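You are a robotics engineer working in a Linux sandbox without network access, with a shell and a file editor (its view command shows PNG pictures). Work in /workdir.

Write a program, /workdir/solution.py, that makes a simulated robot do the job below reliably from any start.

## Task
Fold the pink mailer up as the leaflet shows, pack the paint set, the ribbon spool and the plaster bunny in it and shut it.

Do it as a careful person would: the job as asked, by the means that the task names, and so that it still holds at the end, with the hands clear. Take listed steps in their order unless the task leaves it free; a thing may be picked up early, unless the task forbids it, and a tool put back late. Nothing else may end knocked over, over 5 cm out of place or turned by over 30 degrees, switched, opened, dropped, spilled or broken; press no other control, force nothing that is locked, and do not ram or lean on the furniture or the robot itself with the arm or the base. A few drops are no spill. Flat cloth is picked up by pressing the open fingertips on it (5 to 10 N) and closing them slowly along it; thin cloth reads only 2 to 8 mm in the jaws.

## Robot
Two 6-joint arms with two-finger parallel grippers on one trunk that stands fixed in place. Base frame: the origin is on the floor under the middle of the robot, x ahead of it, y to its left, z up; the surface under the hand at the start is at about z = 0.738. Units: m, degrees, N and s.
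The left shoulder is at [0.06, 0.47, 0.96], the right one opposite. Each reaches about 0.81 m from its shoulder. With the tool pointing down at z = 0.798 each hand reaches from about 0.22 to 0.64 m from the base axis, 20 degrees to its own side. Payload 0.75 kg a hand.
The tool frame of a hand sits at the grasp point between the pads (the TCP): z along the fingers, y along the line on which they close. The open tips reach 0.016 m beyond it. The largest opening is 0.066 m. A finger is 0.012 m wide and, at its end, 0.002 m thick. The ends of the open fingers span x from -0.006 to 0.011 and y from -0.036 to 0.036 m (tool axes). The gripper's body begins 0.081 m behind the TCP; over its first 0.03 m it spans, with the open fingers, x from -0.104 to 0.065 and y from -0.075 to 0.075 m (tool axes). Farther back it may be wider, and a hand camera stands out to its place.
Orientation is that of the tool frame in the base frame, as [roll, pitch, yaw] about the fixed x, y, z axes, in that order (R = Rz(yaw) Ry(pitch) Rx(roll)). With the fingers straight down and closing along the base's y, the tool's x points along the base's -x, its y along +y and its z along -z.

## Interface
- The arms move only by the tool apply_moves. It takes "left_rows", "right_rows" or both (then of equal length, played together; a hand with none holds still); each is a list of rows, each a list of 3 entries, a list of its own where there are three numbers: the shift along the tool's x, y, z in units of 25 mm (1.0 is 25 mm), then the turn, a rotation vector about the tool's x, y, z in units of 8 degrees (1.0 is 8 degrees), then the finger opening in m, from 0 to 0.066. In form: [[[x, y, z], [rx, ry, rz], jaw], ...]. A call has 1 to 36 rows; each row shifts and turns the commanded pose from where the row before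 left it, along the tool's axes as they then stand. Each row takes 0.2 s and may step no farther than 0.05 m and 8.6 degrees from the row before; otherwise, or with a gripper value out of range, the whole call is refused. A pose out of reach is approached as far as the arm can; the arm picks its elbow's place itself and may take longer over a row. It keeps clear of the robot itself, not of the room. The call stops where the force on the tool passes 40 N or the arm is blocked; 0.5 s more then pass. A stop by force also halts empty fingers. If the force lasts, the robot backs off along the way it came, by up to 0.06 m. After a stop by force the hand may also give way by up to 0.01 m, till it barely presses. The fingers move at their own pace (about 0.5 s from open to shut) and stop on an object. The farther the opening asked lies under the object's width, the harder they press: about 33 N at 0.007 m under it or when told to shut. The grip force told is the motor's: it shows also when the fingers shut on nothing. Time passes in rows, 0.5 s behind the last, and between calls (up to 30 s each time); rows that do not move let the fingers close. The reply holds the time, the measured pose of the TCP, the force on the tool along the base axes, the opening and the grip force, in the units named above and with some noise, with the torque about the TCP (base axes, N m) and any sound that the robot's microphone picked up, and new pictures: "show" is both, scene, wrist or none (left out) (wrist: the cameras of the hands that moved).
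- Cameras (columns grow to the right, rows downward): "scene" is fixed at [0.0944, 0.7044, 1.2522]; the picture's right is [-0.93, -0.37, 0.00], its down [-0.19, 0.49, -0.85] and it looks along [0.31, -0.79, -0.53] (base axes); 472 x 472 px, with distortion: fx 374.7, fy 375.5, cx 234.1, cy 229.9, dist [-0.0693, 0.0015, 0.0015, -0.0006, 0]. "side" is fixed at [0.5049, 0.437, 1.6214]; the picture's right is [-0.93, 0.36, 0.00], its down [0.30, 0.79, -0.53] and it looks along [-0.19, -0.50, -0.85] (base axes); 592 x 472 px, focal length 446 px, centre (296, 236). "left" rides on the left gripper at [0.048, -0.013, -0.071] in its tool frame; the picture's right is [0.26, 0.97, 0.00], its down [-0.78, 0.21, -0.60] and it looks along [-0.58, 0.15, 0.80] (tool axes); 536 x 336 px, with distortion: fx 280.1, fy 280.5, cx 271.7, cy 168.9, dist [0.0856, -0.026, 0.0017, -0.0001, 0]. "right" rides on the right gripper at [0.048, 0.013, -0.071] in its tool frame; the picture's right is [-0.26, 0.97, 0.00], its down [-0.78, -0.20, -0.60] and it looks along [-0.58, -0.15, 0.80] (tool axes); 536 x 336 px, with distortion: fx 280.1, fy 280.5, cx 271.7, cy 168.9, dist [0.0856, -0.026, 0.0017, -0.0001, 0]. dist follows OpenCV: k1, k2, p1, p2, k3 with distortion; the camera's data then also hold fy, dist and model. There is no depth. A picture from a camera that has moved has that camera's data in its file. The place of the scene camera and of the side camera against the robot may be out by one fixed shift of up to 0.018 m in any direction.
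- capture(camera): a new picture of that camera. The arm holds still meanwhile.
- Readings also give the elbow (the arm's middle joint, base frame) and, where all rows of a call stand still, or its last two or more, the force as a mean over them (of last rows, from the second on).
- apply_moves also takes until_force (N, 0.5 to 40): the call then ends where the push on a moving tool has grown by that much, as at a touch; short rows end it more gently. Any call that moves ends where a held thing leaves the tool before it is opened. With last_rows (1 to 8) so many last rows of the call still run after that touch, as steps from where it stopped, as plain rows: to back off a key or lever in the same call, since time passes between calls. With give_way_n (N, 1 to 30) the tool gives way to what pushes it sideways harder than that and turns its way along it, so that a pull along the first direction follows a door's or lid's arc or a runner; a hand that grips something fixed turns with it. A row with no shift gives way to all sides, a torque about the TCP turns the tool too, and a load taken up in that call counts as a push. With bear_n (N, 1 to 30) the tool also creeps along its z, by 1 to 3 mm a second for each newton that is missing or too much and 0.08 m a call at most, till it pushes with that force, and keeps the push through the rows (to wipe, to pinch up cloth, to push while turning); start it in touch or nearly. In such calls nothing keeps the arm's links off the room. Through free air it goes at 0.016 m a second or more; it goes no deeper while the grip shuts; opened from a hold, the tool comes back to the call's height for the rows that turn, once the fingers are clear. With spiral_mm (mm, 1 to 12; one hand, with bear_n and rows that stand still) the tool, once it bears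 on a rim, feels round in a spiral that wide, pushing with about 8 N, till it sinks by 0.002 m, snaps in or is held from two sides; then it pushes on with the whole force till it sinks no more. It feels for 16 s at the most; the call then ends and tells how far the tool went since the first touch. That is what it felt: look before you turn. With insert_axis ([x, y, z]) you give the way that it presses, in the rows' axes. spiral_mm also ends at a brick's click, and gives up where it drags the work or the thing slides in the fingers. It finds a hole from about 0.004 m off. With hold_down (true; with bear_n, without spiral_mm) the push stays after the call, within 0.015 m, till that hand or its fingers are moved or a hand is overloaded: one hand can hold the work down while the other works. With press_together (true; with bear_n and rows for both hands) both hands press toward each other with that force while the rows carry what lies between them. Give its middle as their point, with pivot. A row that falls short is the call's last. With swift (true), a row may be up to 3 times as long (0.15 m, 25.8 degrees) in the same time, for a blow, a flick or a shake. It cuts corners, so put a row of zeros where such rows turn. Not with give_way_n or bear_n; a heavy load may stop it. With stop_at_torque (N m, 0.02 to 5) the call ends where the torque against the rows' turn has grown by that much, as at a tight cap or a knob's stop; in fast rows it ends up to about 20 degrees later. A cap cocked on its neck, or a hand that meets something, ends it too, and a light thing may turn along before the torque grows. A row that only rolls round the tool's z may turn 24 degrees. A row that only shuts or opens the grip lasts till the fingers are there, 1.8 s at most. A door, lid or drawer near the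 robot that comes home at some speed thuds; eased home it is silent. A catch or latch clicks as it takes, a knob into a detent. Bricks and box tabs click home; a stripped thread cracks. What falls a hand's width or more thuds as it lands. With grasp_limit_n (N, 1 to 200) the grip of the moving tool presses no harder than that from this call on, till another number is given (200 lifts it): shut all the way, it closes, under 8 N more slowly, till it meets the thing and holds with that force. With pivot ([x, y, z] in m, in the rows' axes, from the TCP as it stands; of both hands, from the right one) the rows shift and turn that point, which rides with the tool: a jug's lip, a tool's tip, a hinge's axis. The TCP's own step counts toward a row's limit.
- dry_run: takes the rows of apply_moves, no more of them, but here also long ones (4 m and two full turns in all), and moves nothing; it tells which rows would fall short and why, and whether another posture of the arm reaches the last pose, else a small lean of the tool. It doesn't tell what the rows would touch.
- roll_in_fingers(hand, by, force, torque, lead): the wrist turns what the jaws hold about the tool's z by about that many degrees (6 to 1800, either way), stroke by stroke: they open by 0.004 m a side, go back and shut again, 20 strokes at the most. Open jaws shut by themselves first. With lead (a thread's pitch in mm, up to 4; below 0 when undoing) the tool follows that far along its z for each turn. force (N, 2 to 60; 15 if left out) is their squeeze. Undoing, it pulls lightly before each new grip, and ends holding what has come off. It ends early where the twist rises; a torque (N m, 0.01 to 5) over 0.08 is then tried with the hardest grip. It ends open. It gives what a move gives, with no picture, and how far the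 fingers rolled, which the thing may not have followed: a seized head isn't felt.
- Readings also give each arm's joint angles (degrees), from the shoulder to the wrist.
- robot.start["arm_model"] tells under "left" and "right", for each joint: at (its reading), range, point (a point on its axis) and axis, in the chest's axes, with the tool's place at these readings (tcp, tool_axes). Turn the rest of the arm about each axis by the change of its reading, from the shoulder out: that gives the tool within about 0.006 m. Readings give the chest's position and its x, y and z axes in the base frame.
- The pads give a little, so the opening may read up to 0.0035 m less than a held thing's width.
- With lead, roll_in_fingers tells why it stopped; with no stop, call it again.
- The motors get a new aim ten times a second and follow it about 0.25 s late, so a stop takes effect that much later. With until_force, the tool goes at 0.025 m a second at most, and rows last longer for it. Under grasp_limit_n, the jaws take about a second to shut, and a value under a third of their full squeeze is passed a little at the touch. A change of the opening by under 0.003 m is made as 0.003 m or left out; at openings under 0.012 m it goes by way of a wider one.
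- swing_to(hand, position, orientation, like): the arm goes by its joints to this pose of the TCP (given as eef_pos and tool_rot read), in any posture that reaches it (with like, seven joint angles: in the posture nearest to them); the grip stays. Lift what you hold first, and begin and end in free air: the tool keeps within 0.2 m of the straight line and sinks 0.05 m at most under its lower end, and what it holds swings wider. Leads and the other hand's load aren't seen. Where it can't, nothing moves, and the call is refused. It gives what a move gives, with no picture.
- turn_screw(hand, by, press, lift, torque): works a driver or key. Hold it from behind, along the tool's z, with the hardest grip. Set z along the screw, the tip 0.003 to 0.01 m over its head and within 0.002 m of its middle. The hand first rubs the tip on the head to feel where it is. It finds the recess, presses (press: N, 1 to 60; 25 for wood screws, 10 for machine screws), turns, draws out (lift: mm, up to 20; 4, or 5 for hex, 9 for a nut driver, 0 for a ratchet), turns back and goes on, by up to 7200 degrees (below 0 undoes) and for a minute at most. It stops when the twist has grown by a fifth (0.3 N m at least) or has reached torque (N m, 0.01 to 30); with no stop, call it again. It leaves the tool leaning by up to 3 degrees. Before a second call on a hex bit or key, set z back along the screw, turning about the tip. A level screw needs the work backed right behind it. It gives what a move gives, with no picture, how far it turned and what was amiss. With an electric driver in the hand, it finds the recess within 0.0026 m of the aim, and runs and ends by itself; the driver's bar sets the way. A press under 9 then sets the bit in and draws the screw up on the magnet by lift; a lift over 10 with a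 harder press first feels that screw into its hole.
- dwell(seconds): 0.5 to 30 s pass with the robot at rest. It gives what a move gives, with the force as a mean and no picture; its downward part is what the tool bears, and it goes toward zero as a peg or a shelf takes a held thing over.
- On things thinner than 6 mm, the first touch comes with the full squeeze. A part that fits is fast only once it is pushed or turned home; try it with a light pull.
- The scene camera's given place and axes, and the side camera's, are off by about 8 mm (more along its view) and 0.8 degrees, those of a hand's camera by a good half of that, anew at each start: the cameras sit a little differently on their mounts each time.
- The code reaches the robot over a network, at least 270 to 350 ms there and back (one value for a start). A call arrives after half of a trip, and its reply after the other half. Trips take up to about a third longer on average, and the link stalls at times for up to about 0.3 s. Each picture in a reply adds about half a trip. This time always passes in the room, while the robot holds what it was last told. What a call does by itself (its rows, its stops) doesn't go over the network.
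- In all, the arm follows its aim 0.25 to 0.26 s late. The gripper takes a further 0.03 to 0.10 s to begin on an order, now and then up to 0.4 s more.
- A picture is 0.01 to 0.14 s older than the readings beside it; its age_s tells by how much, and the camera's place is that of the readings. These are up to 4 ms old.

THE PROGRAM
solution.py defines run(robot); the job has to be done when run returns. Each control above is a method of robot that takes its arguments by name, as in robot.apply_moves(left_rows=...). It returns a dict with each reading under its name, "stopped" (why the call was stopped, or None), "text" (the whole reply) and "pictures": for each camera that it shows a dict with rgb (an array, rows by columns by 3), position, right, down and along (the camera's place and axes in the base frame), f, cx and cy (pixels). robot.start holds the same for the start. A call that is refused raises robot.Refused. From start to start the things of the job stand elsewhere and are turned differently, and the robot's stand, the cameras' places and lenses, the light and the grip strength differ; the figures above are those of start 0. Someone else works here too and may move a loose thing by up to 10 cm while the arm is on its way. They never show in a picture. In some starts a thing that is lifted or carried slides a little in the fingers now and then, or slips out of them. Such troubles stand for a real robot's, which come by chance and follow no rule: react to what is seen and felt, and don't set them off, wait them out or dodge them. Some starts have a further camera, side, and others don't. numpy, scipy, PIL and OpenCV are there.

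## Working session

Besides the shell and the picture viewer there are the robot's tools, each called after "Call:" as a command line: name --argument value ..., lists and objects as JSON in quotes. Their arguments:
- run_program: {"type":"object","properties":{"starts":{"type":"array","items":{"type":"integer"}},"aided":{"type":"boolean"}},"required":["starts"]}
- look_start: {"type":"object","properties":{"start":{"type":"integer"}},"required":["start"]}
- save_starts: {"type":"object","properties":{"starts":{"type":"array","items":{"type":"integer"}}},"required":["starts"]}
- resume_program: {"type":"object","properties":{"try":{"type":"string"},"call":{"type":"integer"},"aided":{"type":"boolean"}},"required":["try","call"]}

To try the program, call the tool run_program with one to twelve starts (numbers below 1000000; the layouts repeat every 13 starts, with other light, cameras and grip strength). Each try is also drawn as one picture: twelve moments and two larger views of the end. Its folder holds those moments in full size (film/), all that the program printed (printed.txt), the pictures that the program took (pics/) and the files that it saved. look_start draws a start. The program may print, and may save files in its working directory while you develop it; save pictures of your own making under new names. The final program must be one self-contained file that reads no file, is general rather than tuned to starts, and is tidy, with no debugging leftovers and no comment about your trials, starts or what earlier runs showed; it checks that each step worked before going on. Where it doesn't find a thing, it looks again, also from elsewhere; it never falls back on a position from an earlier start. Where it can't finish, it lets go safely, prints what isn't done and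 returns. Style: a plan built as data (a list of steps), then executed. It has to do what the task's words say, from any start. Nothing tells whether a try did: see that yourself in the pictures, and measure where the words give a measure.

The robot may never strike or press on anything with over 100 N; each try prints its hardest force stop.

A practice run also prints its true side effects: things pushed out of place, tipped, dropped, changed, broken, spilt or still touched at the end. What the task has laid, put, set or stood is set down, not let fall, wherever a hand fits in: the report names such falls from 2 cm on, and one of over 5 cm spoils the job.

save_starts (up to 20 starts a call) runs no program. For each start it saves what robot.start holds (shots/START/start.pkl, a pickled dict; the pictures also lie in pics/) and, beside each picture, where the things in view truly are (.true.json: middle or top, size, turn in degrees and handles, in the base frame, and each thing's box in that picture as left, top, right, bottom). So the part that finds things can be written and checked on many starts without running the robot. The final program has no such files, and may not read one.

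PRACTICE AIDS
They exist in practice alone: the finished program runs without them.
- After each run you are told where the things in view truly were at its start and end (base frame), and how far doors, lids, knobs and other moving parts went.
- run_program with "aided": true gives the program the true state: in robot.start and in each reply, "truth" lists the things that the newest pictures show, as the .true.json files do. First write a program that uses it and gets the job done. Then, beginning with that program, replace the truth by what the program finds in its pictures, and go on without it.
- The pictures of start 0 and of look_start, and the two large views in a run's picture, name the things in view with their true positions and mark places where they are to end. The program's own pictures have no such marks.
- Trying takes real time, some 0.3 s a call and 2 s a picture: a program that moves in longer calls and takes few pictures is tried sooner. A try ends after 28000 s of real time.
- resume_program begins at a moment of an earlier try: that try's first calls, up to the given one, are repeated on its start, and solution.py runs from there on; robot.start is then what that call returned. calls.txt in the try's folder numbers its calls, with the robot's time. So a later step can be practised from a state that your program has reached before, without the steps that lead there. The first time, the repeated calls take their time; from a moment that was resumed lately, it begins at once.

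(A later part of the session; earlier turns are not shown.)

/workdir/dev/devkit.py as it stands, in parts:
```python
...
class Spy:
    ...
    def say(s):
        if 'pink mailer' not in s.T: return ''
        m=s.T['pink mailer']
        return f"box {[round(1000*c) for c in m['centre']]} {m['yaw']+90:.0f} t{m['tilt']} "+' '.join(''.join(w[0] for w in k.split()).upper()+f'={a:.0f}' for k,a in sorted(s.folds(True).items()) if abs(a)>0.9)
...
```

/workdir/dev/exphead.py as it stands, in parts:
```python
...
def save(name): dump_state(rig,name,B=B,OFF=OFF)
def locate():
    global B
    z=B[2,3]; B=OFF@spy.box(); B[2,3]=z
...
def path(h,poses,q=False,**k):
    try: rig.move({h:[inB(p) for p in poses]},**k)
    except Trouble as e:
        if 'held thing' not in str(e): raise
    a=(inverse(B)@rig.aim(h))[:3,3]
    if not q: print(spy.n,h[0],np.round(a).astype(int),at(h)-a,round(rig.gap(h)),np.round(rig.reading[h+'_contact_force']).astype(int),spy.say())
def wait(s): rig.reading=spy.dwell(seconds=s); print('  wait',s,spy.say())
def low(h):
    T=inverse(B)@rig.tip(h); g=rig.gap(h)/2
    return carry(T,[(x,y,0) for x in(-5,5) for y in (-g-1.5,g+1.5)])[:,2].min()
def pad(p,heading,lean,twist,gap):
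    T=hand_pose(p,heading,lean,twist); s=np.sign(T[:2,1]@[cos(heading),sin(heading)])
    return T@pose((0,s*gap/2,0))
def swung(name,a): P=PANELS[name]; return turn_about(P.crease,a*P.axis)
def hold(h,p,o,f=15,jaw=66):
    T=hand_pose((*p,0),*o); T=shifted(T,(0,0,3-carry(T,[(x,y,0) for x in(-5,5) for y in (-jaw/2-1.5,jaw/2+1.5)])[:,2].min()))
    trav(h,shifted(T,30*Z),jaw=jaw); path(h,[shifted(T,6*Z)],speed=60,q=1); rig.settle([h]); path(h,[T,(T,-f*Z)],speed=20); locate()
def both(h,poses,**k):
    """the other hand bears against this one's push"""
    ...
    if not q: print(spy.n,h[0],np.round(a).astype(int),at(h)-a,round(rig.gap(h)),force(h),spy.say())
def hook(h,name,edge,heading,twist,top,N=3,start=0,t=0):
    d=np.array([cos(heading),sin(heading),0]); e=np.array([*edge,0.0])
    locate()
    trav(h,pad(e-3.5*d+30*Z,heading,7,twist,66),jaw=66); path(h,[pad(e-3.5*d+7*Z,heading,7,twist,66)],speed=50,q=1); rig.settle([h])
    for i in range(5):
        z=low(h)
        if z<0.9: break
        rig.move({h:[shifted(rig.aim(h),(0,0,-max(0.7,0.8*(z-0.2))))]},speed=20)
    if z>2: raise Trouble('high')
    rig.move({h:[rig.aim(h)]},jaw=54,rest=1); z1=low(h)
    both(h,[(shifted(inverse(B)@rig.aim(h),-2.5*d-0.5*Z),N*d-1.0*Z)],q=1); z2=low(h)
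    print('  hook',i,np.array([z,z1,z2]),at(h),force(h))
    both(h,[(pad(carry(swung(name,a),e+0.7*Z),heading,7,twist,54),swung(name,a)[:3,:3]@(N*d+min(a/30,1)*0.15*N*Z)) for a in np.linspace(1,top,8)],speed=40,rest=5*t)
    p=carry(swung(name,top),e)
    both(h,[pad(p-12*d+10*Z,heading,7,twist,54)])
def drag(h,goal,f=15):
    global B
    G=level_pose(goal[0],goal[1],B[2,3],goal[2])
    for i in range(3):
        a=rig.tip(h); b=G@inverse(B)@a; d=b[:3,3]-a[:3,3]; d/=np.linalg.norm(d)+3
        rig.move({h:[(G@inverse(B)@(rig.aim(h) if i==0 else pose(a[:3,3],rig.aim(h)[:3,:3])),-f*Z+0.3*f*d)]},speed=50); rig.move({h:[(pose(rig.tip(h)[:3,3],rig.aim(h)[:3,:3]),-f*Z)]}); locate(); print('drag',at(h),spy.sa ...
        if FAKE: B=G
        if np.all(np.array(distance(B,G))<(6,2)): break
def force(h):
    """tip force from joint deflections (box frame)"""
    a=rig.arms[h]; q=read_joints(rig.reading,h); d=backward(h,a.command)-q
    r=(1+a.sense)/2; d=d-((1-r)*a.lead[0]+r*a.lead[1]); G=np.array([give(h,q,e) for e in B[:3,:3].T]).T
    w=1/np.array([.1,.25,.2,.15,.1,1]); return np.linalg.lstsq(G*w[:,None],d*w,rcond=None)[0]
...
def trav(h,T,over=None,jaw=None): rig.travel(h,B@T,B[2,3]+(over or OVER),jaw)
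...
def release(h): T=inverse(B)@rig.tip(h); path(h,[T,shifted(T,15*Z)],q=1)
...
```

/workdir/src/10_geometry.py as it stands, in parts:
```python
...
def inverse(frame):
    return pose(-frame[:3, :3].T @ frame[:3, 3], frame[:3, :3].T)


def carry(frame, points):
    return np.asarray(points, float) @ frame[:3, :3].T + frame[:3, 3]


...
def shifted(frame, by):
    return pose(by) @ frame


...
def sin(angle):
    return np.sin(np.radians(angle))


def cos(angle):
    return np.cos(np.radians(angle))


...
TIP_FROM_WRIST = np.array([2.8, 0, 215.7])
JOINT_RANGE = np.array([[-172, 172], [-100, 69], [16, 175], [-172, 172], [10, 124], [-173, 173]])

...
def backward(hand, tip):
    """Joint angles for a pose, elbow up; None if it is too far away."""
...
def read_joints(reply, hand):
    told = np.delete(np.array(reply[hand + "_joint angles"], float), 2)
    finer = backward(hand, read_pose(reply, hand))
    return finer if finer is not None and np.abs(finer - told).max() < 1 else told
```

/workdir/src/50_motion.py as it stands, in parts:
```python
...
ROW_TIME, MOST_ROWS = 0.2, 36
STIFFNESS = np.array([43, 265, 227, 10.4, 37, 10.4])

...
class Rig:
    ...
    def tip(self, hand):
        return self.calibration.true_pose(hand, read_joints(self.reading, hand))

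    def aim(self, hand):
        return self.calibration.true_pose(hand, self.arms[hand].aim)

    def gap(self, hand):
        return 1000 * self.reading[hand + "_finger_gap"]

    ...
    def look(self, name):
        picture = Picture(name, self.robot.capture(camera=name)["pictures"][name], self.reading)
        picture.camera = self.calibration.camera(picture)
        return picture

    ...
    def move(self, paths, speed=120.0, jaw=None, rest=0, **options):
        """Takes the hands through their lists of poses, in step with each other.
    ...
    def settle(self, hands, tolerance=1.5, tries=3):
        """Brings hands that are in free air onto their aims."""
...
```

```bash
cd /workdir && cat src/20_pictures.py src/40_calibration.py; cat dev/vis0.py tmp/mont.py
```

```text
# ---------------------------------------------------------------- pictures

class Picture:
    """One picture with its lens, the place told for its camera and what its colours say."""

    def __init__(self, name, data, reading):
        self.name, self.rgb = name, np.asarray(data["rgb"])
        self.size = np.array(self.rgb.shape[1::-1])
        self.focal = np.array([data["f"], data.get("fy", data["f"])])
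        self.centre = np.array([data["cx"], data["cy"]])
        self.dist = np.array(data.get("dist", np.zeros(5)), float)
        left, _, right = np.linalg.svd(np.column_stack([data["right"], data["down"], data["along"]]))
        self.told = pose(1000 * np.asarray(data["position"]), left @ right)
        self.camera = self.told
        self.joints = {hand: read_joints(reading, hand) for hand in HANDS}
        self.gaps = {hand: 1000 * reading[hand + "_finger_gap"] for hand in HANDS}
        self.mount = inverse(read_pose(reading, name)) @ self.told if name in HANDS else None
        self.smooth = cv2.GaussianBlur(self.rgb.astype(np.float32), (0, 0), 0.8)
        self.light = self.smooth.max(2)
        self.pinkness = self.smooth @ np.float32([1, -2, 1])
        self.dark = self.light < 0.33 * np.percentile(self.light, 90)
        self.pink = (self.pinkness > 0.16 * (self.light + 10)) & ~self.dark
        solid = cv2.morphologyEx(self.dark.astype(np.uint8), cv2.MORPH_OPEN, np.ones((7, 7)))
        self.hidden = cv2.dilate(solid, np.ones((11, 11))) > 0

    def project(self, points, camera=None):
        """Pixels of points; those far out of view land far outside the picture."""
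        local = carry(inverse(self.camera if camera is None else camera), points)
        depth = np.maximum(local[..., 2], np.hypot(local[..., 0], local[..., 1]) / 1.7 + 1e-6)
        x, y = local[..., 0] / depth, local[..., 1] / depth
        k1, k2, p1, p2, k3 = self.dist
        r = x * x + y * y
        gain = 1 + r * (k1 + r * (k2 + r * k3))
        bent = np.stack([x * gain + 2 * p1 * x * y + p2 * (r + 2 * x * x),
                         y * gain + 2 * p2 * x * y + p1 * (r + 2 * y * y)], -1)
        return bent * self.focal + self.centre

    def rays(self, pixels):
        lens = np.array([[self.focal[0], 0, self.centre[0]], [0, self.focal[1], self.centre[1]], [0, 0, 1]])
        flat = cv2.undistortPoints(np.array(pixels, float).reshape(-1, 1, 2), lens, self.dist)[:, 0]
        return unit(np.c_[flat, np.ones(len(flat))]) @ self.camera[:3, :3].T

    def on_level(self, pixels, height):
        rays = self.rays(pixels)
        return self.camera[:3, 3] + rays * ((height - self.camera[2, 3]) / rays[:, 2:])

    def shows(self, pixels, rim=6):
        return np.all((pixels > rim) & (pixels < self.size - 1 - rim), -1)


def sample(image, pixels):
    return ndimage.map_coordinates(np.asarray(image, np.float32), [pixels[..., 1], pixels[..., 0]],
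                                   order=1, mode="nearest")


def mask_edge(mask, skip):
    """Pixels on the edge of a mask and their outward normals."""
    rows, columns = np.nonzero(mask & ~ndimage.binary_erosion(mask, border_value=1) & ~skip)
    down, right = np.gradient(cv2.GaussianBlur(mask.astype(np.float32), (0, 0), 2))
    return np.c_[columns, rows].astype(float), -unit(np.c_[right[rows, columns], down[rows, columns]])


def edge_offsets(image, pixels, normals):
    """How far along each normal the image steps down, and by how much it does."""
    profile = sample(image, pixels[:, None] + normals[:, None] * np.linspace(-4, 4, 17)[:, None])
    high, low = profile[:, :3].mean(1), profile[:, -3:].mean(1)
    share = np.clip((profile - low[:, None]) / np.maximum(high - low, 1e-3)[:, None], 0, 1)
    return (share.mean(1) - 0.5) * 8.5, high - low


def fit(misfit, start, spread, middle=0.0, rounds=30):
    """Robust least squares, with a normal prior of that spread about the middle."""
    def residuals(x):
        r = misfit(x)
        return np.r_[np.sign(r) * np.sqrt(np.log1p(r * r)), (x - middle) / spread]

    start = np.asarray(start, float)
    found = optimize.least_squares(lambda d: residuals(start + d), 0 * start, x_scale=spread,
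                                   max_nfev=rounds, ftol=1e-5)
    return start + found.x


def nudge(six, depth):
    """A small shift and turn of a camera about the point that far ahead of it."""
    return pose(six[:3]) @ turn_about(depth * Z, six[3:])


# ---------------------------------------------------------------- calibration on the flat blank

HALF_OUTLINE = np.array([
    (-117.5, 0), (-118.8, 5), (-122.5, 8.7), (-127.5, 10), (-127.5, 91), (-125.5, 91.5), (-124, 120),
    (-110, 145), (-66, 145), (-62, 141), (-60.3, 141), (-60.3, 163.7), (-55.5, 163.7), (-53, 237.2),
    (-40, 237.2), (-39, 238.5), (-23, 238.5), (-22, 237.2), (22, 237.2), (23, 238.5), (39, 238.5),
    (40, 237.2), (53, 237.2), (55.5, 163.7), (60.3, 163.7), (60.3, 141), (62, 141), (66, 145),
    (110, 145), (124, 120), (125.5, 91.5), (128, 91), (128, 84), (130.7, 84), (133.7, 97), (140.2, 110),
    (150.2, 122), (165, 134.2), (178.5, 142.3), (214, 142.3), (234, 84), (242, 83), (242, 78.2),
    (286, 77.5), (293, 76), (299, 71.7), (303, 66), (304.5, 59), (304.5, 0)])
OUTLINE = np.vstack([HALF_OUTLINE, HALF_OUTLINE[-2:0:-1] * (1, -1)])
TABLE_ROUGHLY = 739.0


def outline_points(spacing=3.0):
    """Points along the upper edge of the flat blank, and the edge's direction at each."""
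    points, directions = [], []
    for a, b in zip(OUTLINE, np.roll(OUTLINE, -1, 0)):
        length = np.linalg.norm(b - a)
        if length > 6:
            for t in np.linspace(2, length - 2, int(length / spacing)):
                points.append([*(a + unit(b - a) * t), CARD])
                directions.append([*unit(b - a), 0])
    return np.array(points), np.array(directions)


EDGE_POINTS, EDGE_DIRECTIONS = outline_points()


def search_blank(picture, table, cell=5.0):
    """The flat blank's rough pose, and the share of it that the picture confirms."""
    xs, ys = np.arange(-250, 1050, cell), np.arange(-750, 750, cell)
    pixels = picture.project(np.stack([*np.meshgrid(xs, ys), np.full((len(ys), len(xs)), table + CARD)], -1))
    seen = picture.shows(pixels, 0) * (1 - sample(picture.dark, pixels))
    evidence = (seen * (2 * sample(picture.pink, pixels) - 1)).astype(np.float32)
    radius, best = int(345 / cell), (-np.inf, None)
    for yaw in range(-180, 180, 3):
        shape = np.zeros((2 * radius + 1,) * 2, np.float32)
        corners = OUTLINE @ turn(yaw * Z)[:2, :2].T / cell + radius
        cv2.fillPoly(shape, [np.round(corners * 16).astype(np.int32)], 1.0, shift=4)
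        _, score, _, (i, j) = cv2.minMaxLoc(cv2.matchTemplate(evidence, shape / shape.sum(), cv2.TM_CCORR))
        if score > best[0]:
            best = score, level_pose(xs[i + radius], ys[j + radius], table, yaw)
    return best


@dataclass
class EdgeMatch:
    """Points of the blank's outline and where a picture shows them."""
    picture: Picture
    points: np.ndarray
    pixels: np.ndarray
    normals: np.ndarray

    def misfit(self, blank, camera):
        return ((self.picture.project(carry(blank, self.points), camera) - self.pixels) * self.normals).sum(1)


def match_blank(picture, blank, widths=(20, 14, 10, 7, 5, 3, 2)):
    """Pulls the outline onto the pink edges of a picture; None if it does not fit them."""
    edge, outward = mask_edge(picture.pink, picture.hidden)
    if len(edge) < 100:
        return None
    spread, six = np.array([10, 10, 10, 3, 3, 3.0]), np.zeros(6)

    def drawn():
        camera = picture.camera @ nudge(six, 90)
        pixels = picture.project(carry(blank, EDGE_POINTS), camera)
        along = unit(picture.project(carry(blank, EDGE_POINTS + 0.1 * EDGE_DIRECTIONS), camera) - pixels)
        return pixels, along[:, ::-1] * (1, -1)

    def refit(match, width):
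        return fit(lambda x: match.misfit(blank, picture.camera @ nudge(x, 90)) / width, six, spread, rounds=8)

    for width in widths:
        pixels, normals = drawn()
        gap, nearest = cKDTree(np.c_[pixels, 2 * width * normals]).query(np.c_[edge, 2 * width * outward][::2])
        near = gap < 4 * width
        six = refit(EdgeMatch(picture, EDGE_POINTS[nearest[near]], edge[::2][near], normals[nearest[near]]), width / 2)
    for _ in range(3):
        pixels, normals = drawn()
        offset, step = edge_offsets(picture.pinkness, pixels, normals)
        clear = picture.shows(pixels) & (sample(picture.hidden, pixels) < 0.1)
        good = clear & (step > 0.5 * np.median(picture.pinkness[picture.pink]))
        if good.sum() < max(60, 0.5 * clear.sum()):
            return None
        match = EdgeMatch(picture, EDGE_POINTS[good], (pixels + normals * offset[:, None])[good], normals[good])
        six = refit(match, 0.7)
    return match if np.median(np.abs(match.misfit(blank, picture.camera @ nudge(six, 90)))) < 0.5 else None


def finger_end(side, gap):
    """Corners of the last 30 mm of a finger, in the hand's frame."""
    return np.array([(x, side * (gap / 2 + y), z) for xs, ys, z in
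                     (((-5, 5), (0, 1.5), 0), ((-14.9, 11.4), (2.55, 13.6), -30)) for x in xs for y in ys])


def outside_by(corners, pixels):
    """Signed distance of pixels from the convex hull of the corners."""
    hull = corners[cv2.convexHull(corners.astype(np.float32), returnPoints=False)[:, 0]]
    normals = unit(np.roll(hull, -1, 0) - hull)[:, ::-1] * (1, -1)
    return ((pixels[:, None] - hull) * normals).sum(2).max(1)


class FingerMatch:
    """The edges of a hand's own fingertips, which stay put in all pictures of its camera."""

    def __init__(self, pictures):
        self.picture = first = pictures[0]
        self.ends = [finger_end(side, first.gaps[first.name]) for side in (1, -1)]
        red = np.percentile([picture.smooth[..., 0] for picture in pictures], 60, axis=0)
        black = red < 0.6 * np.percentile(red, 80)
        labels = ndimage.label(black)[0]
        edge, outward = mask_edge(black & np.isin(labels, labels[-1]), np.zeros_like(black))
        edge += outward * edge_offsets(-red, edge, outward)[0][:, None]
        self.edges, self.six = [], np.zeros(6)
        tips = [first.project(end[:4].mean(0), first.mount) for end in self.ends]
        for end, tip in zip(self.ends, tips):
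            near = edge[np.linalg.norm(edge - tip, axis=1) < 75]
            if len(near) < 30:
                raise Trouble(f"the {first.name} camera does not show the fingertips")
            ahead = near @ unit(tip - first.project(end[4:].mean(0), first.mount))
            self.edges.append(edge[np.linalg.norm(edge - near[ahead.argmax()], axis=1) < 55])
        for width in (20, 5, 1):
            self.six = fit(lambda x: self.misfit(x) / width, self.six, np.array([5, 5, 5, 0.1, 0.1, 0.1]))

    def misfit(self, six):
        mount = self.picture.mount @ nudge(six, 90)
        return np.concatenate([outside_by(self.picture.project(end, mount), edge)
                               for end, edge in zip(self.ends, self.edges)])


class Calibration:
    """How the joints and the cameras truly differ from their readings."""

    SPREAD = {"blank": [50, 50, 8, 20], "scene": [9, 9, 12, 0.7, 0.7, 0.7], "side": [9, 9, 12, 0.7, 0.7, 0.7],
              "left": [4, 4, 4, 0.35, 0.35, 0.35], "right": [4, 4, 4, 0.35, 0.35, 0.35],
              "left joints": [1, 1, 1, 2, 2, 2], "right joints": [1, 1, 1, 2, 2, 2]}

    def __init__(self):
        self.values = {name: np.zeros(len(spread)) for name, spread in self.SPREAD.items()}
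        self.matches, self.fingers = [], {}

    @property
    def blank(self):
        return level_pose(*self.values["blank"])

    def true_pose(self, hand, joints):
        return forward(hand, joints + self.values[hand + " joints"])

    def joints_for(self, hand, tip):
        joints = backward(hand, tip)
        return None if joints is None else joints - self.values[hand + " joints"]

    def camera(self, picture, values=None):
        values, name = values or self.values, picture.name
        if name not in HANDS:
            return picture.told @ nudge(values[name], 0)
        return forward(name, picture.joints[name] + values[name + " joints"]) @ picture.mount @ nudge(values[name], 90)

    def errors(self):
        return np.array([np.median(np.abs(m.misfit(self.blank, self.camera(m.picture)))) for m in self.matches])

    def solve(self, widths=(10, 2)):
        cuts = np.cumsum([len(spread) for spread in self.SPREAD.values()])[:-1]
        spread = np.concatenate(list(self.SPREAD.values()))
        middle = np.zeros(len(spread))
        middle[:4] = *self.values["blank"][:2], TABLE_ROUGHLY, self.values["blank"][3]

        def misfit(x):
            values = dict(zip(self.SPREAD, np.split(x, cuts)))
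            blank = level_pose(*values["blank"])
            return np.concatenate([m.misfit(blank, self.camera(m.picture, values))[::2] for m in self.matches]
                                  + [match.misfit(values[hand]) for hand, match in self.fingers.items()])

        for width in widths:
            found = fit(lambda x: misfit(x) / width, np.concatenate(list(self.values.values())), spread, middle, 12)
            self.values = dict(zip(self.SPREAD, np.split(found, cuts)))

import numpy as np, cv2, pickle, json, glob
def project(cam,P):
    d=np.asarray(P,float)-cam['position']
    z=d@cam['along']; x=d@cam['right']/z; y=d@cam['down']/z
    if 'dist' in cam:
        k1,k2,p1,p2,k3=cam['dist']; r2=x*x+y*y; k=1+k1*r2+k2*r2*r2+k3*r2**3
        x,y=x*k+2*p1*x*y+p2*(r2+2*x*x), y*k+p1*(r2+2*y*y)+2*p2*x*y
    return np.stack([cam['f']*x+cam['cx'],cam.get('fy',cam['f'])*y+cam['cy']],-1)
def truth(s):
    T={}
    for f in glob.glob(f'shots/{s}/pics/*.true.json'):
        for t in json.load(open(f))['things']: T[t['name']]=t
    return T
def mframe(m):
    a=np.radians(m['yaw']+90); return np.array(m['centre']),np.array([[np.cos(a),-np.sin(a),0],[np.sin(a),np.cos(a),0],[0,0,1]])
def rectify(cam,c,R,k=2):
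    u=np.arange(330*k,-150*k,-1)/k/1000; v=np.arange(260*k,-260*k,-1)/k/1000
    U,V=np.meshgrid(u,v,indexing='ij'); P=c+np.stack([U,V,0*U+0.0015],-1)@R.T
    m=project(cam,P).astype(np.float32)
    return cv2.remap(cam['rgb'],m[...,0],m[...,1],cv2.INTER_CUBIC)
import sys
from PIL import Image, ImageDraw
def mont(files,out,cols=4,scale=1.0,labels=None):
    ims=[Image.open(f).convert('RGB') if isinstance(f,str) else Image.fromarray(f) for f in files]
    w=int(max(i.width for i in ims)*scale);h=int(max(i.height for i in ims)*scale)
    rows=(len(ims)+cols-1)//cols
    M=Image.new('RGB',(w*cols,h*rows))
    for k,i in enumerate(ims):
        i=i.resize((int(i.width*scale),int(i.height*scale)),Image.LANCZOS)
        d=ImageDraw.Draw(i); d.text((3,3),labels[k] if labels else (files[k].split('/')[-1] if isinstance(files[k],str) else str(k)),fill=(0,255,0))
        M.paste(i,((k%cols)*w,(k//cols)*h))
    M.save(out)
if __name__=='__main__':
    mont(sys.argv[4:],sys.argv[1],int(sys.argv[2]),float(sys.argv[3]))
```

View /workdir/start0/pics/000_scene.png

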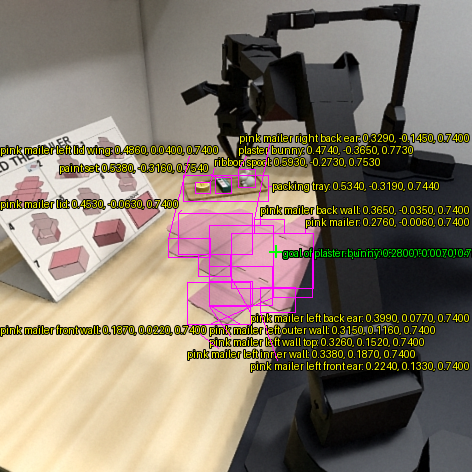

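View /workdir/start0/pics/000_side.png

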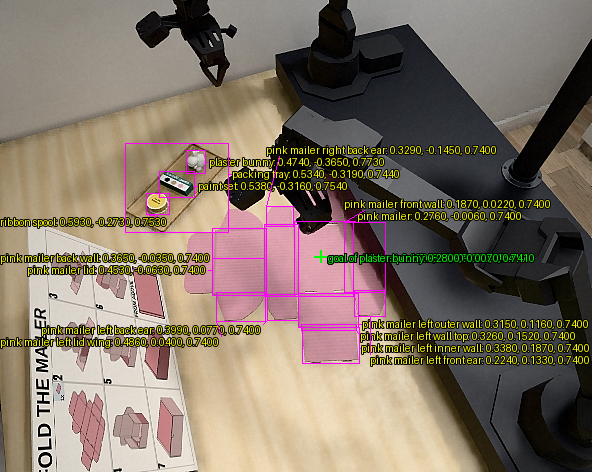

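```bash
cd /workdir && sed -i 's/STIFFNESS = np.array(\[43, 265, 227, 10.4, 37, 10.4\])/STIFFNESS = np.array([43, 265, 227, 80, 37, 10.4])/' src/50_motion.py && python3 - <<'E'
s=open('dev/exphead.py').read()
s=s.replace("def hook(h,name,edge,heading,twist,top,N=3,start=0,t=0):","def hook(h,name,edge,heading,twist,top,N=3,start=0,t=0,leave=True):")
s=s.replace("    both(h,[pad(p-12*d+10*Z,heading,7,twist,54)])","    if leave: both(h,[pad(p-12*d+10*Z,heading,7,twist,54)])")
open('dev/exphead.py','w').write(s)
E
cat > dev/exp.py <<'E'
STATE='004_start9/state_cal.pkl'
def body():
    hold('right',(20,-50),(55,20,-125))
    drag('right',(280,115,30)); release('right')
    hold('right',(160,-45),(32,45,-148),20)
    save('drag')
    hook('left','tuck flap',(304.5,10),180,90,45,3.5,leave=False)
    P=lambda u,w,l=0,g=0: pad((u,10,w),180,l,90,g)
    both('left',[P(275,35,0,54),P(269.4,25,0,54)],speed=40)
    path('left',[P(242.4,25)],jaw=0,speed=50,rest=2)
    release('right'); hold('right',(-20,-45),(45,35,-135),20)
    save('flap')
    for a in (10,30,50,70,90): both('left',[(P(59+182*cos(a),25+182*sin(a)),3*np.array([cos(a),0,sin(a)]))],speed=80)
    path('left',[P(59,206)],jaw=20,rest=1); path('left',[P(59,157)],speed=60); path('left',[P(59,157)],jaw=0,rest=2)
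    release('right'); hold('right',(-10,-155),(60,30,-120),20)
    save('lid')
    for a in (100,110,120,135,150):
        b=90+(a-90)/2
        both('left',[(P(59+69*cos(a)+86*cos(b),2+86*sin(b)+69*sin(a),90-b),2.5*np.array([-sin(a),0,cos(a)])-4*np.array([cos(a),0,sin(a)]))],speed=60)
    wait(5); rig.look('scene')
    for a in (120,95):
        b=90+(a-90)/2; both('left',[P(59+69*cos(a)+86*cos(b),2+86*sin(b)+69*sin(a),90-b)],speed=60)
    path('left',[P(59,157)],jaw=50,rest=1); path('left',[P(59,270)]); wait(5); save('back')
E
./mk
```

```text
calls 45 okVET hold('right',(160,-45),(32,45,-148),20) | hold the right arm cannot follow its path  right 1/3 [58.9 69.  41.3  5.4 23.7 -8.4]
VET hold('right',(160,-45),(32,45,-148),20) | hold the right arm cannot follow its path  right 7/7 [58.9 69.8 40.9  5.5 23.3 -8.5]
VET hook('left','tuck flap',(304.5,10),180,90,45,3.5,leave=False) | hook the right arm cannot follow its path  hands 52@0/2 platform 275 right 2/2 [58.9 69.8 40.9  5.5 23.3 -8.5]
VET hook('left','tuck flap',(304.5,10),180,90,45,3.5,leave=False) | hook the right arm cannot follow its path  hands 37@7/8 platform 261 right 8/8 [58.9 69.8 40.9  5.5 23.3 -8.5]
VET both('left',[P(275,35,0,54),P(269.4,25,0,54)],speed=40) | both the right arm cannot follow its path  hands 22@4/5 platform 235 right 5/5 [58.9 69.8 40.9  5.5 23.3 -8.5]
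VET release('right'); hold('right',(-20,-45),(45,35,-135),20) | release the right arm cannot follow its path  right 5/6 [58.9 69.8 40.9  5.5 23.3 -8.5]
```

```bash
cd /workdir && sed -i "s/(280,115,30)/(280,108,26)/; s/(160,-45),(32,45,-148)/(160,-48),(34,45,-146)/" dev/exp.py && ./mk
```

```text
calls 45 okVET release('right'); hold('right',(-20,-45),(45,35,-135),20) | hold the right arm cannot follow its path  right 2/3 [ 67.4  41.4  94.2  14.7   8.6 -19. ]
VET release('right'); hold('right',(-20,-45),(45,35,-135),20) | hold the right arm cannot follow its path  right 6/6 [ 67.4  42.2  94.1  15.9   7.9 -20.3]
VET for a in (10,30,50,70,90): both('left',[(P(59+182*cos(a),25+182*sin(a)),3*np.array([cos(a) | both the right arm cannot follow its path  hands 91@0/2 platform 239 right 2/2 [ 67.4  42.2  94.1  15.9   7.9 -20.3]
VET for a in (10,30,50,70,90): both('left',[(P(59+182*cos(a),25+182*sin(a)),3*np.array([cos(a) | both the right arm cannot follow its path  hands 101@0/4 platform 220 right 4/4 [ 67.4  42.2  94.1  15.9   7.9 -20.3]
VET for a in (10,30,50,70,90): both('left',[(P(59+182*cos(a),25+182*sin(a)),3*np.array([cos(a) | both the right arm cannot follow its path  hands 92@3/4 platform 183 right 4/4 [ 67.4  42.2  94.1  15.9   7.9 -20.3]
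VET for a in (10,30,50,70,90): both('left',[(P(59+182*cos(a),25+182*sin(a)),3*np.array([cos(a) | both the right arm cannot follow its path  hands 80@1/4 platform 177 right 4/4 [ 67.4  42.2  94.1  15.9   7.9 -20.3]
VET for a in (10,30,50,70,90): both('left',[(P(59+182*cos(a),25+182*sin(a)),3*np.array([cos(a) | both the right arm cannot follow its path  hands 56@3/4 platform 145 right 4/4 [ 67.4  42.2  94.1  15.9   7.9 -20.3]
VET release('right'); hold('right',(-10,-155),(60,30,-120),20) | release the right arm cannot follow its path  right 5/5 [ 67.4  42.2  94.1  15.9   7.9 -20.3]
```

Call:
resume_program --try "004_start9" --call 35 --aided true

```text
start 9: the program ran to its end; ended at 135 s after 31 calls; force stops 0; side effects: none; picture: runs/018_start9/film.png
truly, at the start (base frame, m): pink mailer middle [0.335, -0.019, 0.742], turned -77.0 degrees; paint set middle [0.558, -0.388, 0.757], turned -171.0 degrees; pink mailer inside top [0.339, -0.018, 0.744], turned -77.0 degrees; ribbon spool middle [0.55, -0.318, 0.756], turned -174.0 degrees; plaster bunny middle [0.566, -0.468, 0.776], turned -84.0 degrees; pink mailer back wall middle [0.426, 0.001, 0.742], turned to -0.0 degrees (shut 90.0, open 0.0); pink mailer left outer wall middle [0.307, 0.106, 0.742], turned to -0.0 degrees (shut 90.0, open 0.0); pink mailer left back ear middle [0.4, 0.114, 0.742], turned to 0.0 degrees (shut 90.0, open 0.0); pink mailer front wall middle [0.244, -0.04, 0.742], turned to 0.0 degrees (shut 90.0, open 0.0); pink mailer left wall top middle [0.299, 0.143, 0.742], turned to 0.0 degrees (shut 90.0, open 0.0); pink mailer left front ear middle [0.22, 0.074, 0.742], turned to -0.0 degrees (shut 90.0, open 0.0); pink mailer right outer wall middle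 [0.363, -0.144, 0.742], turned to -0.0 degrees (shut 90.0, open 0.0); pink mailer right back ear middle [0.45, -0.113, 0.742], turned to 0.0 degrees (shut 90.0, open 0.0); pink mailer lid middle [0.516, 0.021, 0.742], turned to -0.0 degrees (shut 90.0, open 0.0); pink mailer left inner wall middle [0.291, 0.179, 0.742], turned to 0.0 degrees (shut 90.0, open 0.0); pink mailer right front ear middle [0.27, -0.153, 0.742], turned to -0.0 degrees (shut 90.0, open 0.0)
truly, at the end (base frame, m): pink mailer middle [0.283, 0.104, 0.743], turned -65.0 degrees; paint set middle [0.558, -0.388, 0.757], turned -171.0 degrees; pink mailer inside top [0.287, 0.106, 0.744], turned -65.0 degrees; ribbon spool middle [0.55, -0.318, 0.756], turned -174.0 degrees; plaster bunny middle [0.566, -0.468, 0.776], turned -84.0 degrees; pink mailer tuck flap middle [0.532, 0.218, 0.743], turned to 1.5 degrees (shut 90.0, open 0.0); pink mailer lid middle [0.452, 0.182, 0.742], turned to 0.0 degrees (shut 90.0, open 0.0); pink mailer front wall middle [0.199, 0.065, 0.743], turned to 0.1 degrees (shut 90.0, open 0.0); pink mailer right outer wall middle [0.337, -0.012, 0.743], turned to 0.0 degrees (shut 90.0, open 0.0); pink mailer right front ear middle [0.248, -0.04, 0.743], turned to 0.0 degrees (shut 90.0, open 0.0); pink mailer left lid wing middle [0.407, 0.28, 0.743], turned to 0.0 degrees (shut 90.0, open 0.0); pink mailer right wall top middle [0.352, -0.046, 0.743], turned to -0.0 degrees (shut 90.0, open 0.0); pink mailer right lid wing middle [0.497, 0.084, 0.743], turned to 0.0 degrees (shut 90.0, open 0.0); pink mailer back wall middle [0.368, 0.143, 0.743], turned to -0.0 degrees (shut 90.0, open 0.0); pink mailer right back ear middle [0.415, 0.037, 0.743], turned to 0.1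 degrees (shut 90.0, open 0.0); pink mailer right inner wall middle [0.368, -0.08, 0.743], turned to 0.0 degrees (shut 90.0, open 0.0)
truly, parts that move: pink mailer back wall turns from 90 (shut) to 0 (open) degrees: -0 at the start, -0 to -0 on the way, -0 at the end; pink mailer left outer wall turns from 90 (shut) to 0 (open) degrees: -0 at the start, -0 to 0.1 on the way, 0 at the end; pink mailer left back ear turns from 90 (shut) to 0 (open) degrees: 0 at the start, 0 to 0 on the way, 0 at the end; pink mailer front wall turns from 90 (shut) to 0 (open) degrees: 0 at the start, 0 to 0.1 on the way, 0.1 at the end; pink mailer left wall top turns from 90 (shut) to 0 (open) degrees: 0 at the start, 0 to 0 on the way, 0 at the end; pink mailer left front ear turns from 90 (shut) to 0 (open) degrees: -0 at the start, -0 to -0 on the way, 0 at the end; pink mailer right outer wall turns from 90 (shut) to 0 (open) degrees: -0 at the start, -0 to -0 on the way, 0 at the end; pink mailer right back ear turns from 90 (shut) to 0 (open) degrees: 0 at the start, 0 to 0.1 on the way, 0.1 at the end
```

```bash
cd /workdir && ./out
```

```text
/workdir/runs/018_start9/
39 r [ 20 -50   5] [-0.4  1.1  0.1] 66 [ 1  2 13] box [335, -19, 742] 13 t0 
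drag [ 10.8 -38.3   4.9] box [298, 100, 742] 20 t0 
drag [  8.5 -38.    5.2] box [286, 104, 742] 23 t0 
drag [  7.  -39.3   4.9] box [283, 105, 742] 24 t0 
52 r [160 -48   7] [-2.1 -1.1  0.1] 66 [ 0  1 22] box [283, 105, 743] 24 t0 
== state drag at call 52
  hook 2 [0.8 0.5 0.2] [276.8  12.    3.8] [-3.3 -0.3  0.1]
62 l [260  10  48] [-15.   -8.2  -3.6] 54 [-0.1  0.5 -1. ] box [283, 104, 743] 25 t0 TF=2
63 l [242  10  25] [-1.1  0.8 -1.1] 54 [-0.4  0.7  2.4] box [283, 104, 743] 25 t0 TF=2
64 l [242  10  25] [-3.3  2.5 -3. ] 0 [-8  5  2] box [283, 104, 743] 25 t0 TF=2
le "solution.py", line 760, in path
    try: rig.move({h:[inB(p) for p in poses]},**k)
         ~~~~~~~~^^^^^^^^^^^^^^^^^^^^^^^^^^^^^^^^^
  File "solution.py", line 686, in move
    self.vet({hand: [joints for joints, _ in steps[hand]] for hand in paths}, jaw)
    ~~~~~~~~^^^^^^^^^^^^^^^^^^^^^^^^^^^^^^^^^^^^^^^^^^^^^^^^^^^^^^^^^^^^^^^^^^^^^^
  File "solution.py", line 649, in vet
    raise Trouble(f"the {hand} arm cannot follow its path")
<run_path>.Trouble: the right arm cannot follow its path
```

```bash
cd /workdir && sed -i 's/\[10, 124\]/[5, 124]/' src/10_geometry.py && cp dev/exp.py dev/exp_back.py && cat > dev/exp.py <<'E'
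STATE='018_start9/state_drag.pkl'
def hook2(h,name,edge,heading,twist,N,lean):
    d=np.array([cos(heading),sin(heading),0]); e=np.array([*edge,0.0])
    locate()
    trav(h,pad(e-3.5*d+30*Z,heading,lean,twist,66),jaw=66); path(h,[pad(e-3.5*d+7*Z,heading,lean,twist,66)],speed=50,q=1); rig.settle([h])
    for i in range(5):
        z=low(h)
        if z<0.9: break
        rig.move({h:[shifted(rig.aim(h),(0,0,-max(0.7,0.8*(z-0.2))))]},speed=20)
    def tell(t):
        T=inverse(B)@rig.tip(h); s=-np.sign(T[:3,1]@d); a=rig.arms[h]
        print(t,carry(T,(0,s*rig.gap(h)/2,0))-e,force(h),np.round(backward(h,a.command)-read_joints(rig.reading,h),1),spy.say()[4:])
    tell('down')
    rig.move({h:[rig.aim(h)]},jaw=54,rest=1); tell('jaw')
    both(h,[(shifted(inverse(B)@rig.aim(h),-2.5*d-0.5*Z),N*d-1.0*Z)],q=1); tell('pre')
    for a in (1,4,8,13,20,30):
        both(h,[(pad(carry(swung(name,a),e+0.7*Z),heading,lean,twist,54),swung(name,a)[:3,:3]@(N*d+min(a/30,1)*0.15*N*Z))],speed=40,q=1); tell(a)
    print(read_joints(rig.reading,h))
    both(h,[pad(e-12*d+45*Z,heading,lean,twist,54)])
def body():
    hook2('left','tuck flap',(304.5,10),180,90,3.5,7)
    hook2('left','tuck flap',(304.5,10),180,90,7,7)
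E
./mk
```

```text
calls 26 ok
```

Call:
resume_program --try "018_start9" --call 52 --aided true

```text
start 9: the program ran to its end; ended at 152 s after 31 calls; force stops 0; side effects: kit box lid is still touched; kit box right dust is still touched; picture: runs/019_start9/film.png
truly, at the start (base frame, m): pink mailer middle [0.335, -0.019, 0.742], turned -77.0 degrees; paint set middle [0.558, -0.388, 0.757], turned -171.0 degrees; pink mailer inside top [0.339, -0.018, 0.744], turned -77.0 degrees; ribbon spool middle [0.55, -0.318, 0.756], turned -174.0 degrees; plaster bunny middle [0.566, -0.468, 0.776], turned -84.0 degrees; pink mailer back wall middle [0.426, 0.001, 0.742], turned to -0.0 degrees (shut 90.0, open 0.0); pink mailer left outer wall middle [0.307, 0.106, 0.742], turned to -0.0 degrees (shut 90.0, open 0.0); pink mailer left back ear middle [0.4, 0.114, 0.742], turned to 0.0 degrees (shut 90.0, open 0.0); pink mailer front wall middle [0.244, -0.04, 0.742], turned to 0.0 degrees (shut 90.0, open 0.0); pink mailer left wall top middle [0.299, 0.143, 0.742], turned to 0.0 degrees (shut 90.0, open 0.0); pink mailer left front ear middle [0.22, 0.074, 0.742], turned to -0.0 degrees (shut 90.0, open 0.0); pink mailer right outer wall middle [0.363, -0.144, 0.742], turned to -0.0 degrees (shut 90.0, open 0.0); pink mailer right back ear middle [0.45, -0.113, 0.742], turned to 0.0 degrees (shut 90.0, open 0.0); pink mailer lid middle [0.516, 0.021, 0.742], turned to -0.0 degrees (shut 90.0, open 0.0); pink mailer left inner wall middle [0.291, 0.179, 0.742], turned to 0.0 degrees (shut 90.0, open 0.0); pink mailer right front ear middle [0.27, -0.153, 0.742], turned to -0.0 degrees (shut 90.0, open 0.0)
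truly, at the end (base frame, m): pink mailer middle [0.283, 0.104, 0.743], turned -65.0 degrees; paint set middle [0.558, -0.388, 0.757], turned -171.0 degrees; pink mailer inside top [0.287, 0.106, 0.744], turned -65.0 degrees; ribbon spool middle [0.55, -0.318, 0.756], turned -174.0 degrees; plaster bunny middle [0.566, -0.468, 0.776], turned -84.0 degrees; pink mailer tuck flap middle [0.532, 0.218, 0.747], turned to 9.1 degrees (shut 90.0, open 0.0); pink mailer right lid wing middle [0.497, 0.084, 0.743], turned to 0.1 degrees (shut 90.0, open 0.0); pink mailer lid middle [0.452, 0.182, 0.742], turned to 0.0 degrees (shut 90.0, open 0.0); pink mailer back wall middle [0.368, 0.143, 0.742], turned to -0.0 degrees (shut 90.0, open 0.0); pink mailer right back ear middle [0.415, 0.037, 0.743], turned to 0.1 degrees (shut 90.0, open 0.0); pink mailer left lid wing middle [0.407, 0.28, 0.743], turned to 0.0 degrees (shut 90.0, open 0.0); pink mailer right outer wall middle [0.337, -0.012, 0.743], turned to 0.0 degrees (shut 90.0, open 0.0); pink mailer left back ear middle [0.318, 0.248, 0.743], turned to 0.0 degrees (shut 90.0, open 0.0); pink mailer right wall top middle [0.352, -0.046, 0.743], turned to -0.0 degrees (shut 90.0, open 0.0); pink mailer right inner wall middle [0.368, -0.08, 0.743], turned to 0.0 degrees (shut 90.0, open 0.0); pink mailer left outer wall middle [0.23, 0.221, 0.743], turned to 0.0 degrees (shut 90.0, open 0.0)
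truly, parts that move: pink mailer back wall turns from 90 (shut) to 0 (open) degrees: -0 at the start, -0 to -0 on the way, -0 at the end; pink mailer left outer wall turns from 90 (shut) to 0 (open) degrees: -0 at the start, -0 to 0.1 on the way, 0 at the end; pink mailer left back ear turns from 90 (shut) to 0 (open) degrees: 0 at the start, 0 to 0 on the way, 0 at the end; pink mailer front wall turns from 90 (shut) to 0 (open) degrees: 0 at the start, 0 to 0.1 on the way, 0.1 at the end; pink mailer left wall top turns from 90 (shut) to 0 (open) degrees: 0 at the start, 0 to 0 on the way, 0 at the end; pink mailer left front ear turns from 90 (shut) to 0 (open) degrees: -0 at the start, -0 to -0 on the way, 0 at the end; pink mailer right outer wall turns from 90 (shut) to 0 (open) degrees: -0 at the start, -0 to -0 on the way, 0 at the end; pink mailer right back ear turns from 90 (shut) to 0 (open) degrees: 0 at the start, 0 to 0.1 on the way, 0.1 at the end
```

```bash
cd /workdir && ./out
```

```text
/workdir/runs/019_start9/
down [4.2 1.1 0.5] [ 0.3 -0.6 -0.8] [-0.  -0.6  0.2  0.2 -0.5 -0.4] [283, 105, 743] 24 t0 
jaw [-0.4  0.9  0. ] [-0.9  0.7  1.9] [ 0.  -0.6 -0.   0.3  0.2 -0.2] [283, 105, 743] 24 t0 
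pre [-0.5  0.9 -0. ] [-3.7  0.3  0.8] [ 1.7 -0.2 -0.4  0.6  0.5 -0.3] [283, 105, 743] 24 t0 
1 [-0.7  1.2  1.2] [-3.  -0.6  0.3] [ 1.8 -2.1 -0.1  0.6  0.   0.1] [283, 105, 743] 24 t0 
4 [-0.8  1.2  3.3] [-3.5  0.1  2. ] [ 1.7 -2.2 -0.1  0.7  0.4  0.3] [283, 105, 743] 24 t0 TF=3
8 [-1.1  1.1  7.3] [-3.3 -0.   1.6] [ 1.9 -2.2  0.2  0.7  0.3  0.2] [283, 105, 743] 24 t0 TF=6
13 [-1.5  1.1 11.1] [-3.2 -0.2  1.5] [ 2.1 -2.5  0.5  0.8  0.2  0.1] [283, 105, 743] 24 t0 TF=10
20 [-4.4  0.8 19.3] [-3.5  0.3  1.7] [ 2.1 -2.2  0.2  0.7  0.4  0.2] [283, 105, 743] 24 t0 TF=2
30 [-25.5 -10.3  28.7] [-0.6  1.3  1.3] [ 0.1 -2.2  0.1  0.2  0.   0.1] [283, 105, 743] 24 t0 
[ 28.5  51.6  60.4   4.6  73.6 -40.2]
68 l [290  10  48] [-0.7  1.  -2.5] 54 [-0.1 -0.   1.8] box [283, 105, 743] 24 t0 
down [ 3.3 -0.6  0.8] [-0.7  0.9  1. ] [-0.3 -0.4 -0.6  0.1  0.2 -0.6] [283, 105, 743] 24 t0 
jaw [-0.4  0.4  1.6] [-1.   0.9  1. ] [-0.1 -0.4 -0.6  0.1  0.2 -0.1] [283, 105, 743] 25 t0 
pre [-1.3  0.6  0.7] [-5.6 -1.2 -2.6] [ 3.3 -0.3  0.2  1.3  0.6 -0.1] [283, 105, 743] 25 t0 
1 [-0.9  0.4  1.5] [-5.5 -1.3 -1.6] [ 3.3 -2.1  0.5  1.4  0.5  0.1] [283, 105, 743] 25 t0 
4 [-1.2  0.4  5.3] [-5.6 -1.2 -1.8] [ 3.4 -2.   0.5  1.3  0.6  0.3] [283, 105, 743] 25 t0 TF=4
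8 [-1.9  0.5 10. ] [-6.2 -0.3 -0.2] [ 3.6 -1.6  0.2  1.3  1.   0.3] [283, 105, 743] 25 t0 TF=8
13 [-2.5  0.8 14. ] [-6.  -0.6 -0.5] [ 3.9 -1.8  0.4  1.3  0.9  0.3] [283, 104, 743] 25 t0 TF=12
20 [-4.4  0.5 21.4] [-6.2 -0.3 -0.8] [ 3.8 -1.7  0.4  1.3  1.   0.4] [283, 104, 743] 25 t0 TF=19
30 [-9.   0.4 31.7] [-5.7 -0.6 -2.6] [ 3.7 -1.7  0.5  1.2  0.7  0.6] [283, 104, 743] 25 t0 TF=29
[ 26.7  51.5  60.1   4.   73.8 -40.9]
83 l [290  10  48] [-0.3  1.5 -0.1] 54 [-0.7  0.6  2.2] box [283, 104, 743] 25 t0 TF=9
```

```bash
cd /workdir
cat > dev/exp.py <<'E'
STATE='018_start9/state_drag.pkl'
def body():
    hook('left','tuck flap',(304.5,0),180,90,45,8,leave=False,t=1)
    P=lambda u,w,l=0,g=0: pad((u,0,w),180,l,90,g)
    both('left',[P(289,46,7,54),P(312,40,7,54)],speed=60)
    path('left',[P(311,8,10,54),P(295,9,10,54),P(280,15,7,54),P(269.4,25,0,54)],speed=40)
    path('left',[P(242.4,25)],jaw=0,speed=50,rest=2)
    release('right'); hold('right',(-20,-45),(45,28,-135),20)
    save('flap')
    for a in (10,30,50,70,90): both('left',[(P(59+182*cos(a),25+182*sin(a)),3*np.array([cos(a),0,sin(a)]))],speed=80)
    path('left',[P(59,206)],jaw=20,rest=1); path('left',[P(59,157)],speed=60); path('left',[P(59,157)],jaw=0,rest=2)
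    release('right'); hold('right',(-10,-155),(60,25,-120),20)
    save('lid')
    for a in (100,110,120,135,150):
        b=90+(a-90)/2
        both('left',[(P(59+69*cos(a)+86*cos(b),2+86*sin(b)+69*sin(a),90-b),2.5*np.array([-sin(a),0,cos(a)])-4*np.array([cos(a),0,sin(a)]))],speed=60)
    wait(5); rig.look('scene')
    for a in (120,95):
        b=90+(a-90)/2; both('left',[P(59+69*cos(a)+86*cos(b),2+86*sin(b)+69*sin(a),90-b)],speed=60)
    path('left',[P(59,157)],jaw=50,rest=1); path('left',[P(59,270)]); wait(5); save('back')
E
./mk
```

```text
calls 37 ok
```

Call:
resume_program --try "018_start9" --call 52 --aided true

```text
start 9: the program ran to its end; ended at 145 s after 19 calls; force stops 0; side effects: kit box is still touched; kit box flap is still touched; picture: runs/020_start9/film.png
truly, at the start (base frame, m): pink mailer middle [0.335, -0.019, 0.742], turned -77.0 degrees; paint set middle [0.558, -0.388, 0.757], turned -171.0 degrees; pink mailer inside top [0.339, -0.018, 0.744], turned -77.0 degrees; ribbon spool middle [0.55, -0.318, 0.756], turned -174.0 degrees; plaster bunny middle [0.566, -0.468, 0.776], turned -84.0 degrees; pink mailer back wall middle [0.426, 0.001, 0.742], turned to -0.0 degrees (shut 90.0, open 0.0); pink mailer left outer wall middle [0.307, 0.106, 0.742], turned to -0.0 degrees (shut 90.0, open 0.0); pink mailer left back ear middle [0.4, 0.114, 0.742], turned to 0.0 degrees (shut 90.0, open 0.0); pink mailer front wall middle [0.244, -0.04, 0.742], turned to 0.0 degrees (shut 90.0, open 0.0); pink mailer left wall top middle [0.299, 0.143, 0.742], turned to 0.0 degrees (shut 90.0, open 0.0); pink mailer left front ear middle [0.22, 0.074, 0.742], turned to -0.0 degrees (shut 90.0, open 0.0); pink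 mailer right outer wall middle [0.363, -0.144, 0.742], turned to -0.0 degrees (shut 90.0, open 0.0); pink mailer right back ear middle [0.45, -0.113, 0.742], turned to 0.0 degrees (shut 90.0, open 0.0); pink mailer lid middle [0.516, 0.021, 0.742], turned to -0.0 degrees (shut 90.0, open 0.0); pink mailer left inner wall middle [0.291, 0.179, 0.742], turned to 0.0 degrees (shut 90.0, open 0.0); pink mailer right front ear middle [0.27, -0.153, 0.742], turned to -0.0 degrees (shut 90.0, open 0.0)
truly, at the end (base frame, m): pink mailer middle [0.284, 0.104, 0.742], turned -66.0 degrees; paint set middle [0.558, -0.388, 0.757], turned -171.0 degrees; pink mailer inside top [0.288, 0.106, 0.744], turned -66.0 degrees; ribbon spool middle [0.55, -0.318, 0.756], turned -174.0 degrees; plaster bunny middle [0.566, -0.468, 0.776], turned -84.0 degrees; pink mailer tuck flap middle [0.508, 0.205, 0.773], turned to 84.0 degrees (shut 90.0, open 0.0); pink mailer lid middle [0.453, 0.181, 0.742], turned to -0.0 degrees (shut 90.0, open 0.0); pink mailer front wall middle [0.199, 0.066, 0.743], turned to 0.1 degrees (shut 90.0, open 0.0); pink mailer right outer wall middle [0.336, -0.012, 0.743], turned to 0.0 degrees (shut 90.0, open 0.0); pink mailer right front ear middle [0.248, -0.039, 0.743], turned to 0.0 degrees (shut 90.0, open 0.0); pink mailer right wall top middle [0.352, -0.047, 0.743], turned to -0.0 degrees (shut 90.0, open 0.0); pink mailer right lid wing middle [0.497, 0.082, 0.743], turned to 0.1 degrees (shut 90.0, open 0.0); pink mailer back wall middle [0.369, 0.143, 0.742], turned to -0.0 degrees (shut 90.0, open 0.0); pink mailer right back ear middle [0.416, 0.036, 0.743], turned to 0.1 degrees (shut 90.0, open 0.0); pink mailer left lid wing middle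 [0.409, 0.279, 0.743], turned to 0.0 degrees (shut 90.0, open 0.0); pink mailer right inner wall middle [0.367, -0.081, 0.743], turned to 0.0 degrees (shut 90.0, open 0.0)
truly, parts that move: pink mailer back wall turns from 90 (shut) to 0 (open) degrees: -0 at the start, -0 to -0 on the way, -0 at the end; pink mailer left outer wall turns from 90 (shut) to 0 (open) degrees: -0 at the start, -0 to -0 on the way, 0 at the end; pink mailer left back ear turns from 90 (shut) to 0 (open) degrees: 0 at the start, 0 to 0 on the way, 0 at the end; pink mailer front wall turns from 90 (shut) to 0 (open) degrees: 0 at the start, 0 to 0.1 on the way, 0.1 at the end; pink mailer left wall top turns from 90 (shut) to 0 (open) degrees: 0 at the start, 0 to 0 on the way, 0 at the end; pink mailer left front ear turns from 90 (shut) to 0 (open) degrees: -0 at the start, -0 to -0 on the way, -0 at the end; pink mailer right outer wall turns from 90 (shut) to 0 (open) degrees: -0 at the start, -0 to -0 on the way, 0 at the end; pink mailer right back ear turns from 90 (shut) to 0 (open) degrees: 0 at the start, 0 to 0.1 on the way, 0.1 at the end
```

```bash
cd /workdir && ./out
```

```text
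/workdir/runs/020_start9/
  hook 3 [0.5 0.1 0. ] [275.6  -0.8   3.5] [-7.3 -0.1 -1.5]
61 l [260   0  48] [-2.4 -1.1  0.3] 56 [-5.1 -0.6 -6. ] box [283, 104, 743] 25 t0 TF=45
62 l [285   0  43] [-1.   2.  -1.6] 54 [-1.1  1.2  4.8] box [283, 104, 743] 25 t0 TF=20
63 l [242   0  25] [12.3  0.2  5.5] 55 [16 -5 -3] box [283, 104, 743] 25 t0 TF=48
64 l [242   0  25] [ 5.  -0.2 13.8] 4 [1 1 9] box [283, 104, 743] 25 t0 TF=82
   ! 71 right hand out of reach, approached as far as the arm can: row 6 (row 6: the arm would meet the robot's body; short by 0.01 m and 2.0 degrees)
**k)
         ~~~~~~~~^^^^^^^^^^^^^^^^^^^^^^^^^^^^^^^^^
  File "solution.py", line 690, in move
    self.send({hand: [self.arms[hand].commands_to(*step) for step in steps[hand]] for hand in paths}, rest, **options)
    ~~~~~~~~~^^^^^^^^^^^^^^^^^^^^^^^^^^^^^^^^^^^^^^^^^^^^^^^^^^^^^^^^^^^^^^^^^^^^^^^^^^^^^^^^^^^^^^^^^^^^^^^^^^^^^^^^^
  File "solution.py", line 639, in send
    raise Trouble(self.reading["stopped"] or "an arm fell short of its aim")
<run_path>.Trouble: an arm fell short of its aim
```

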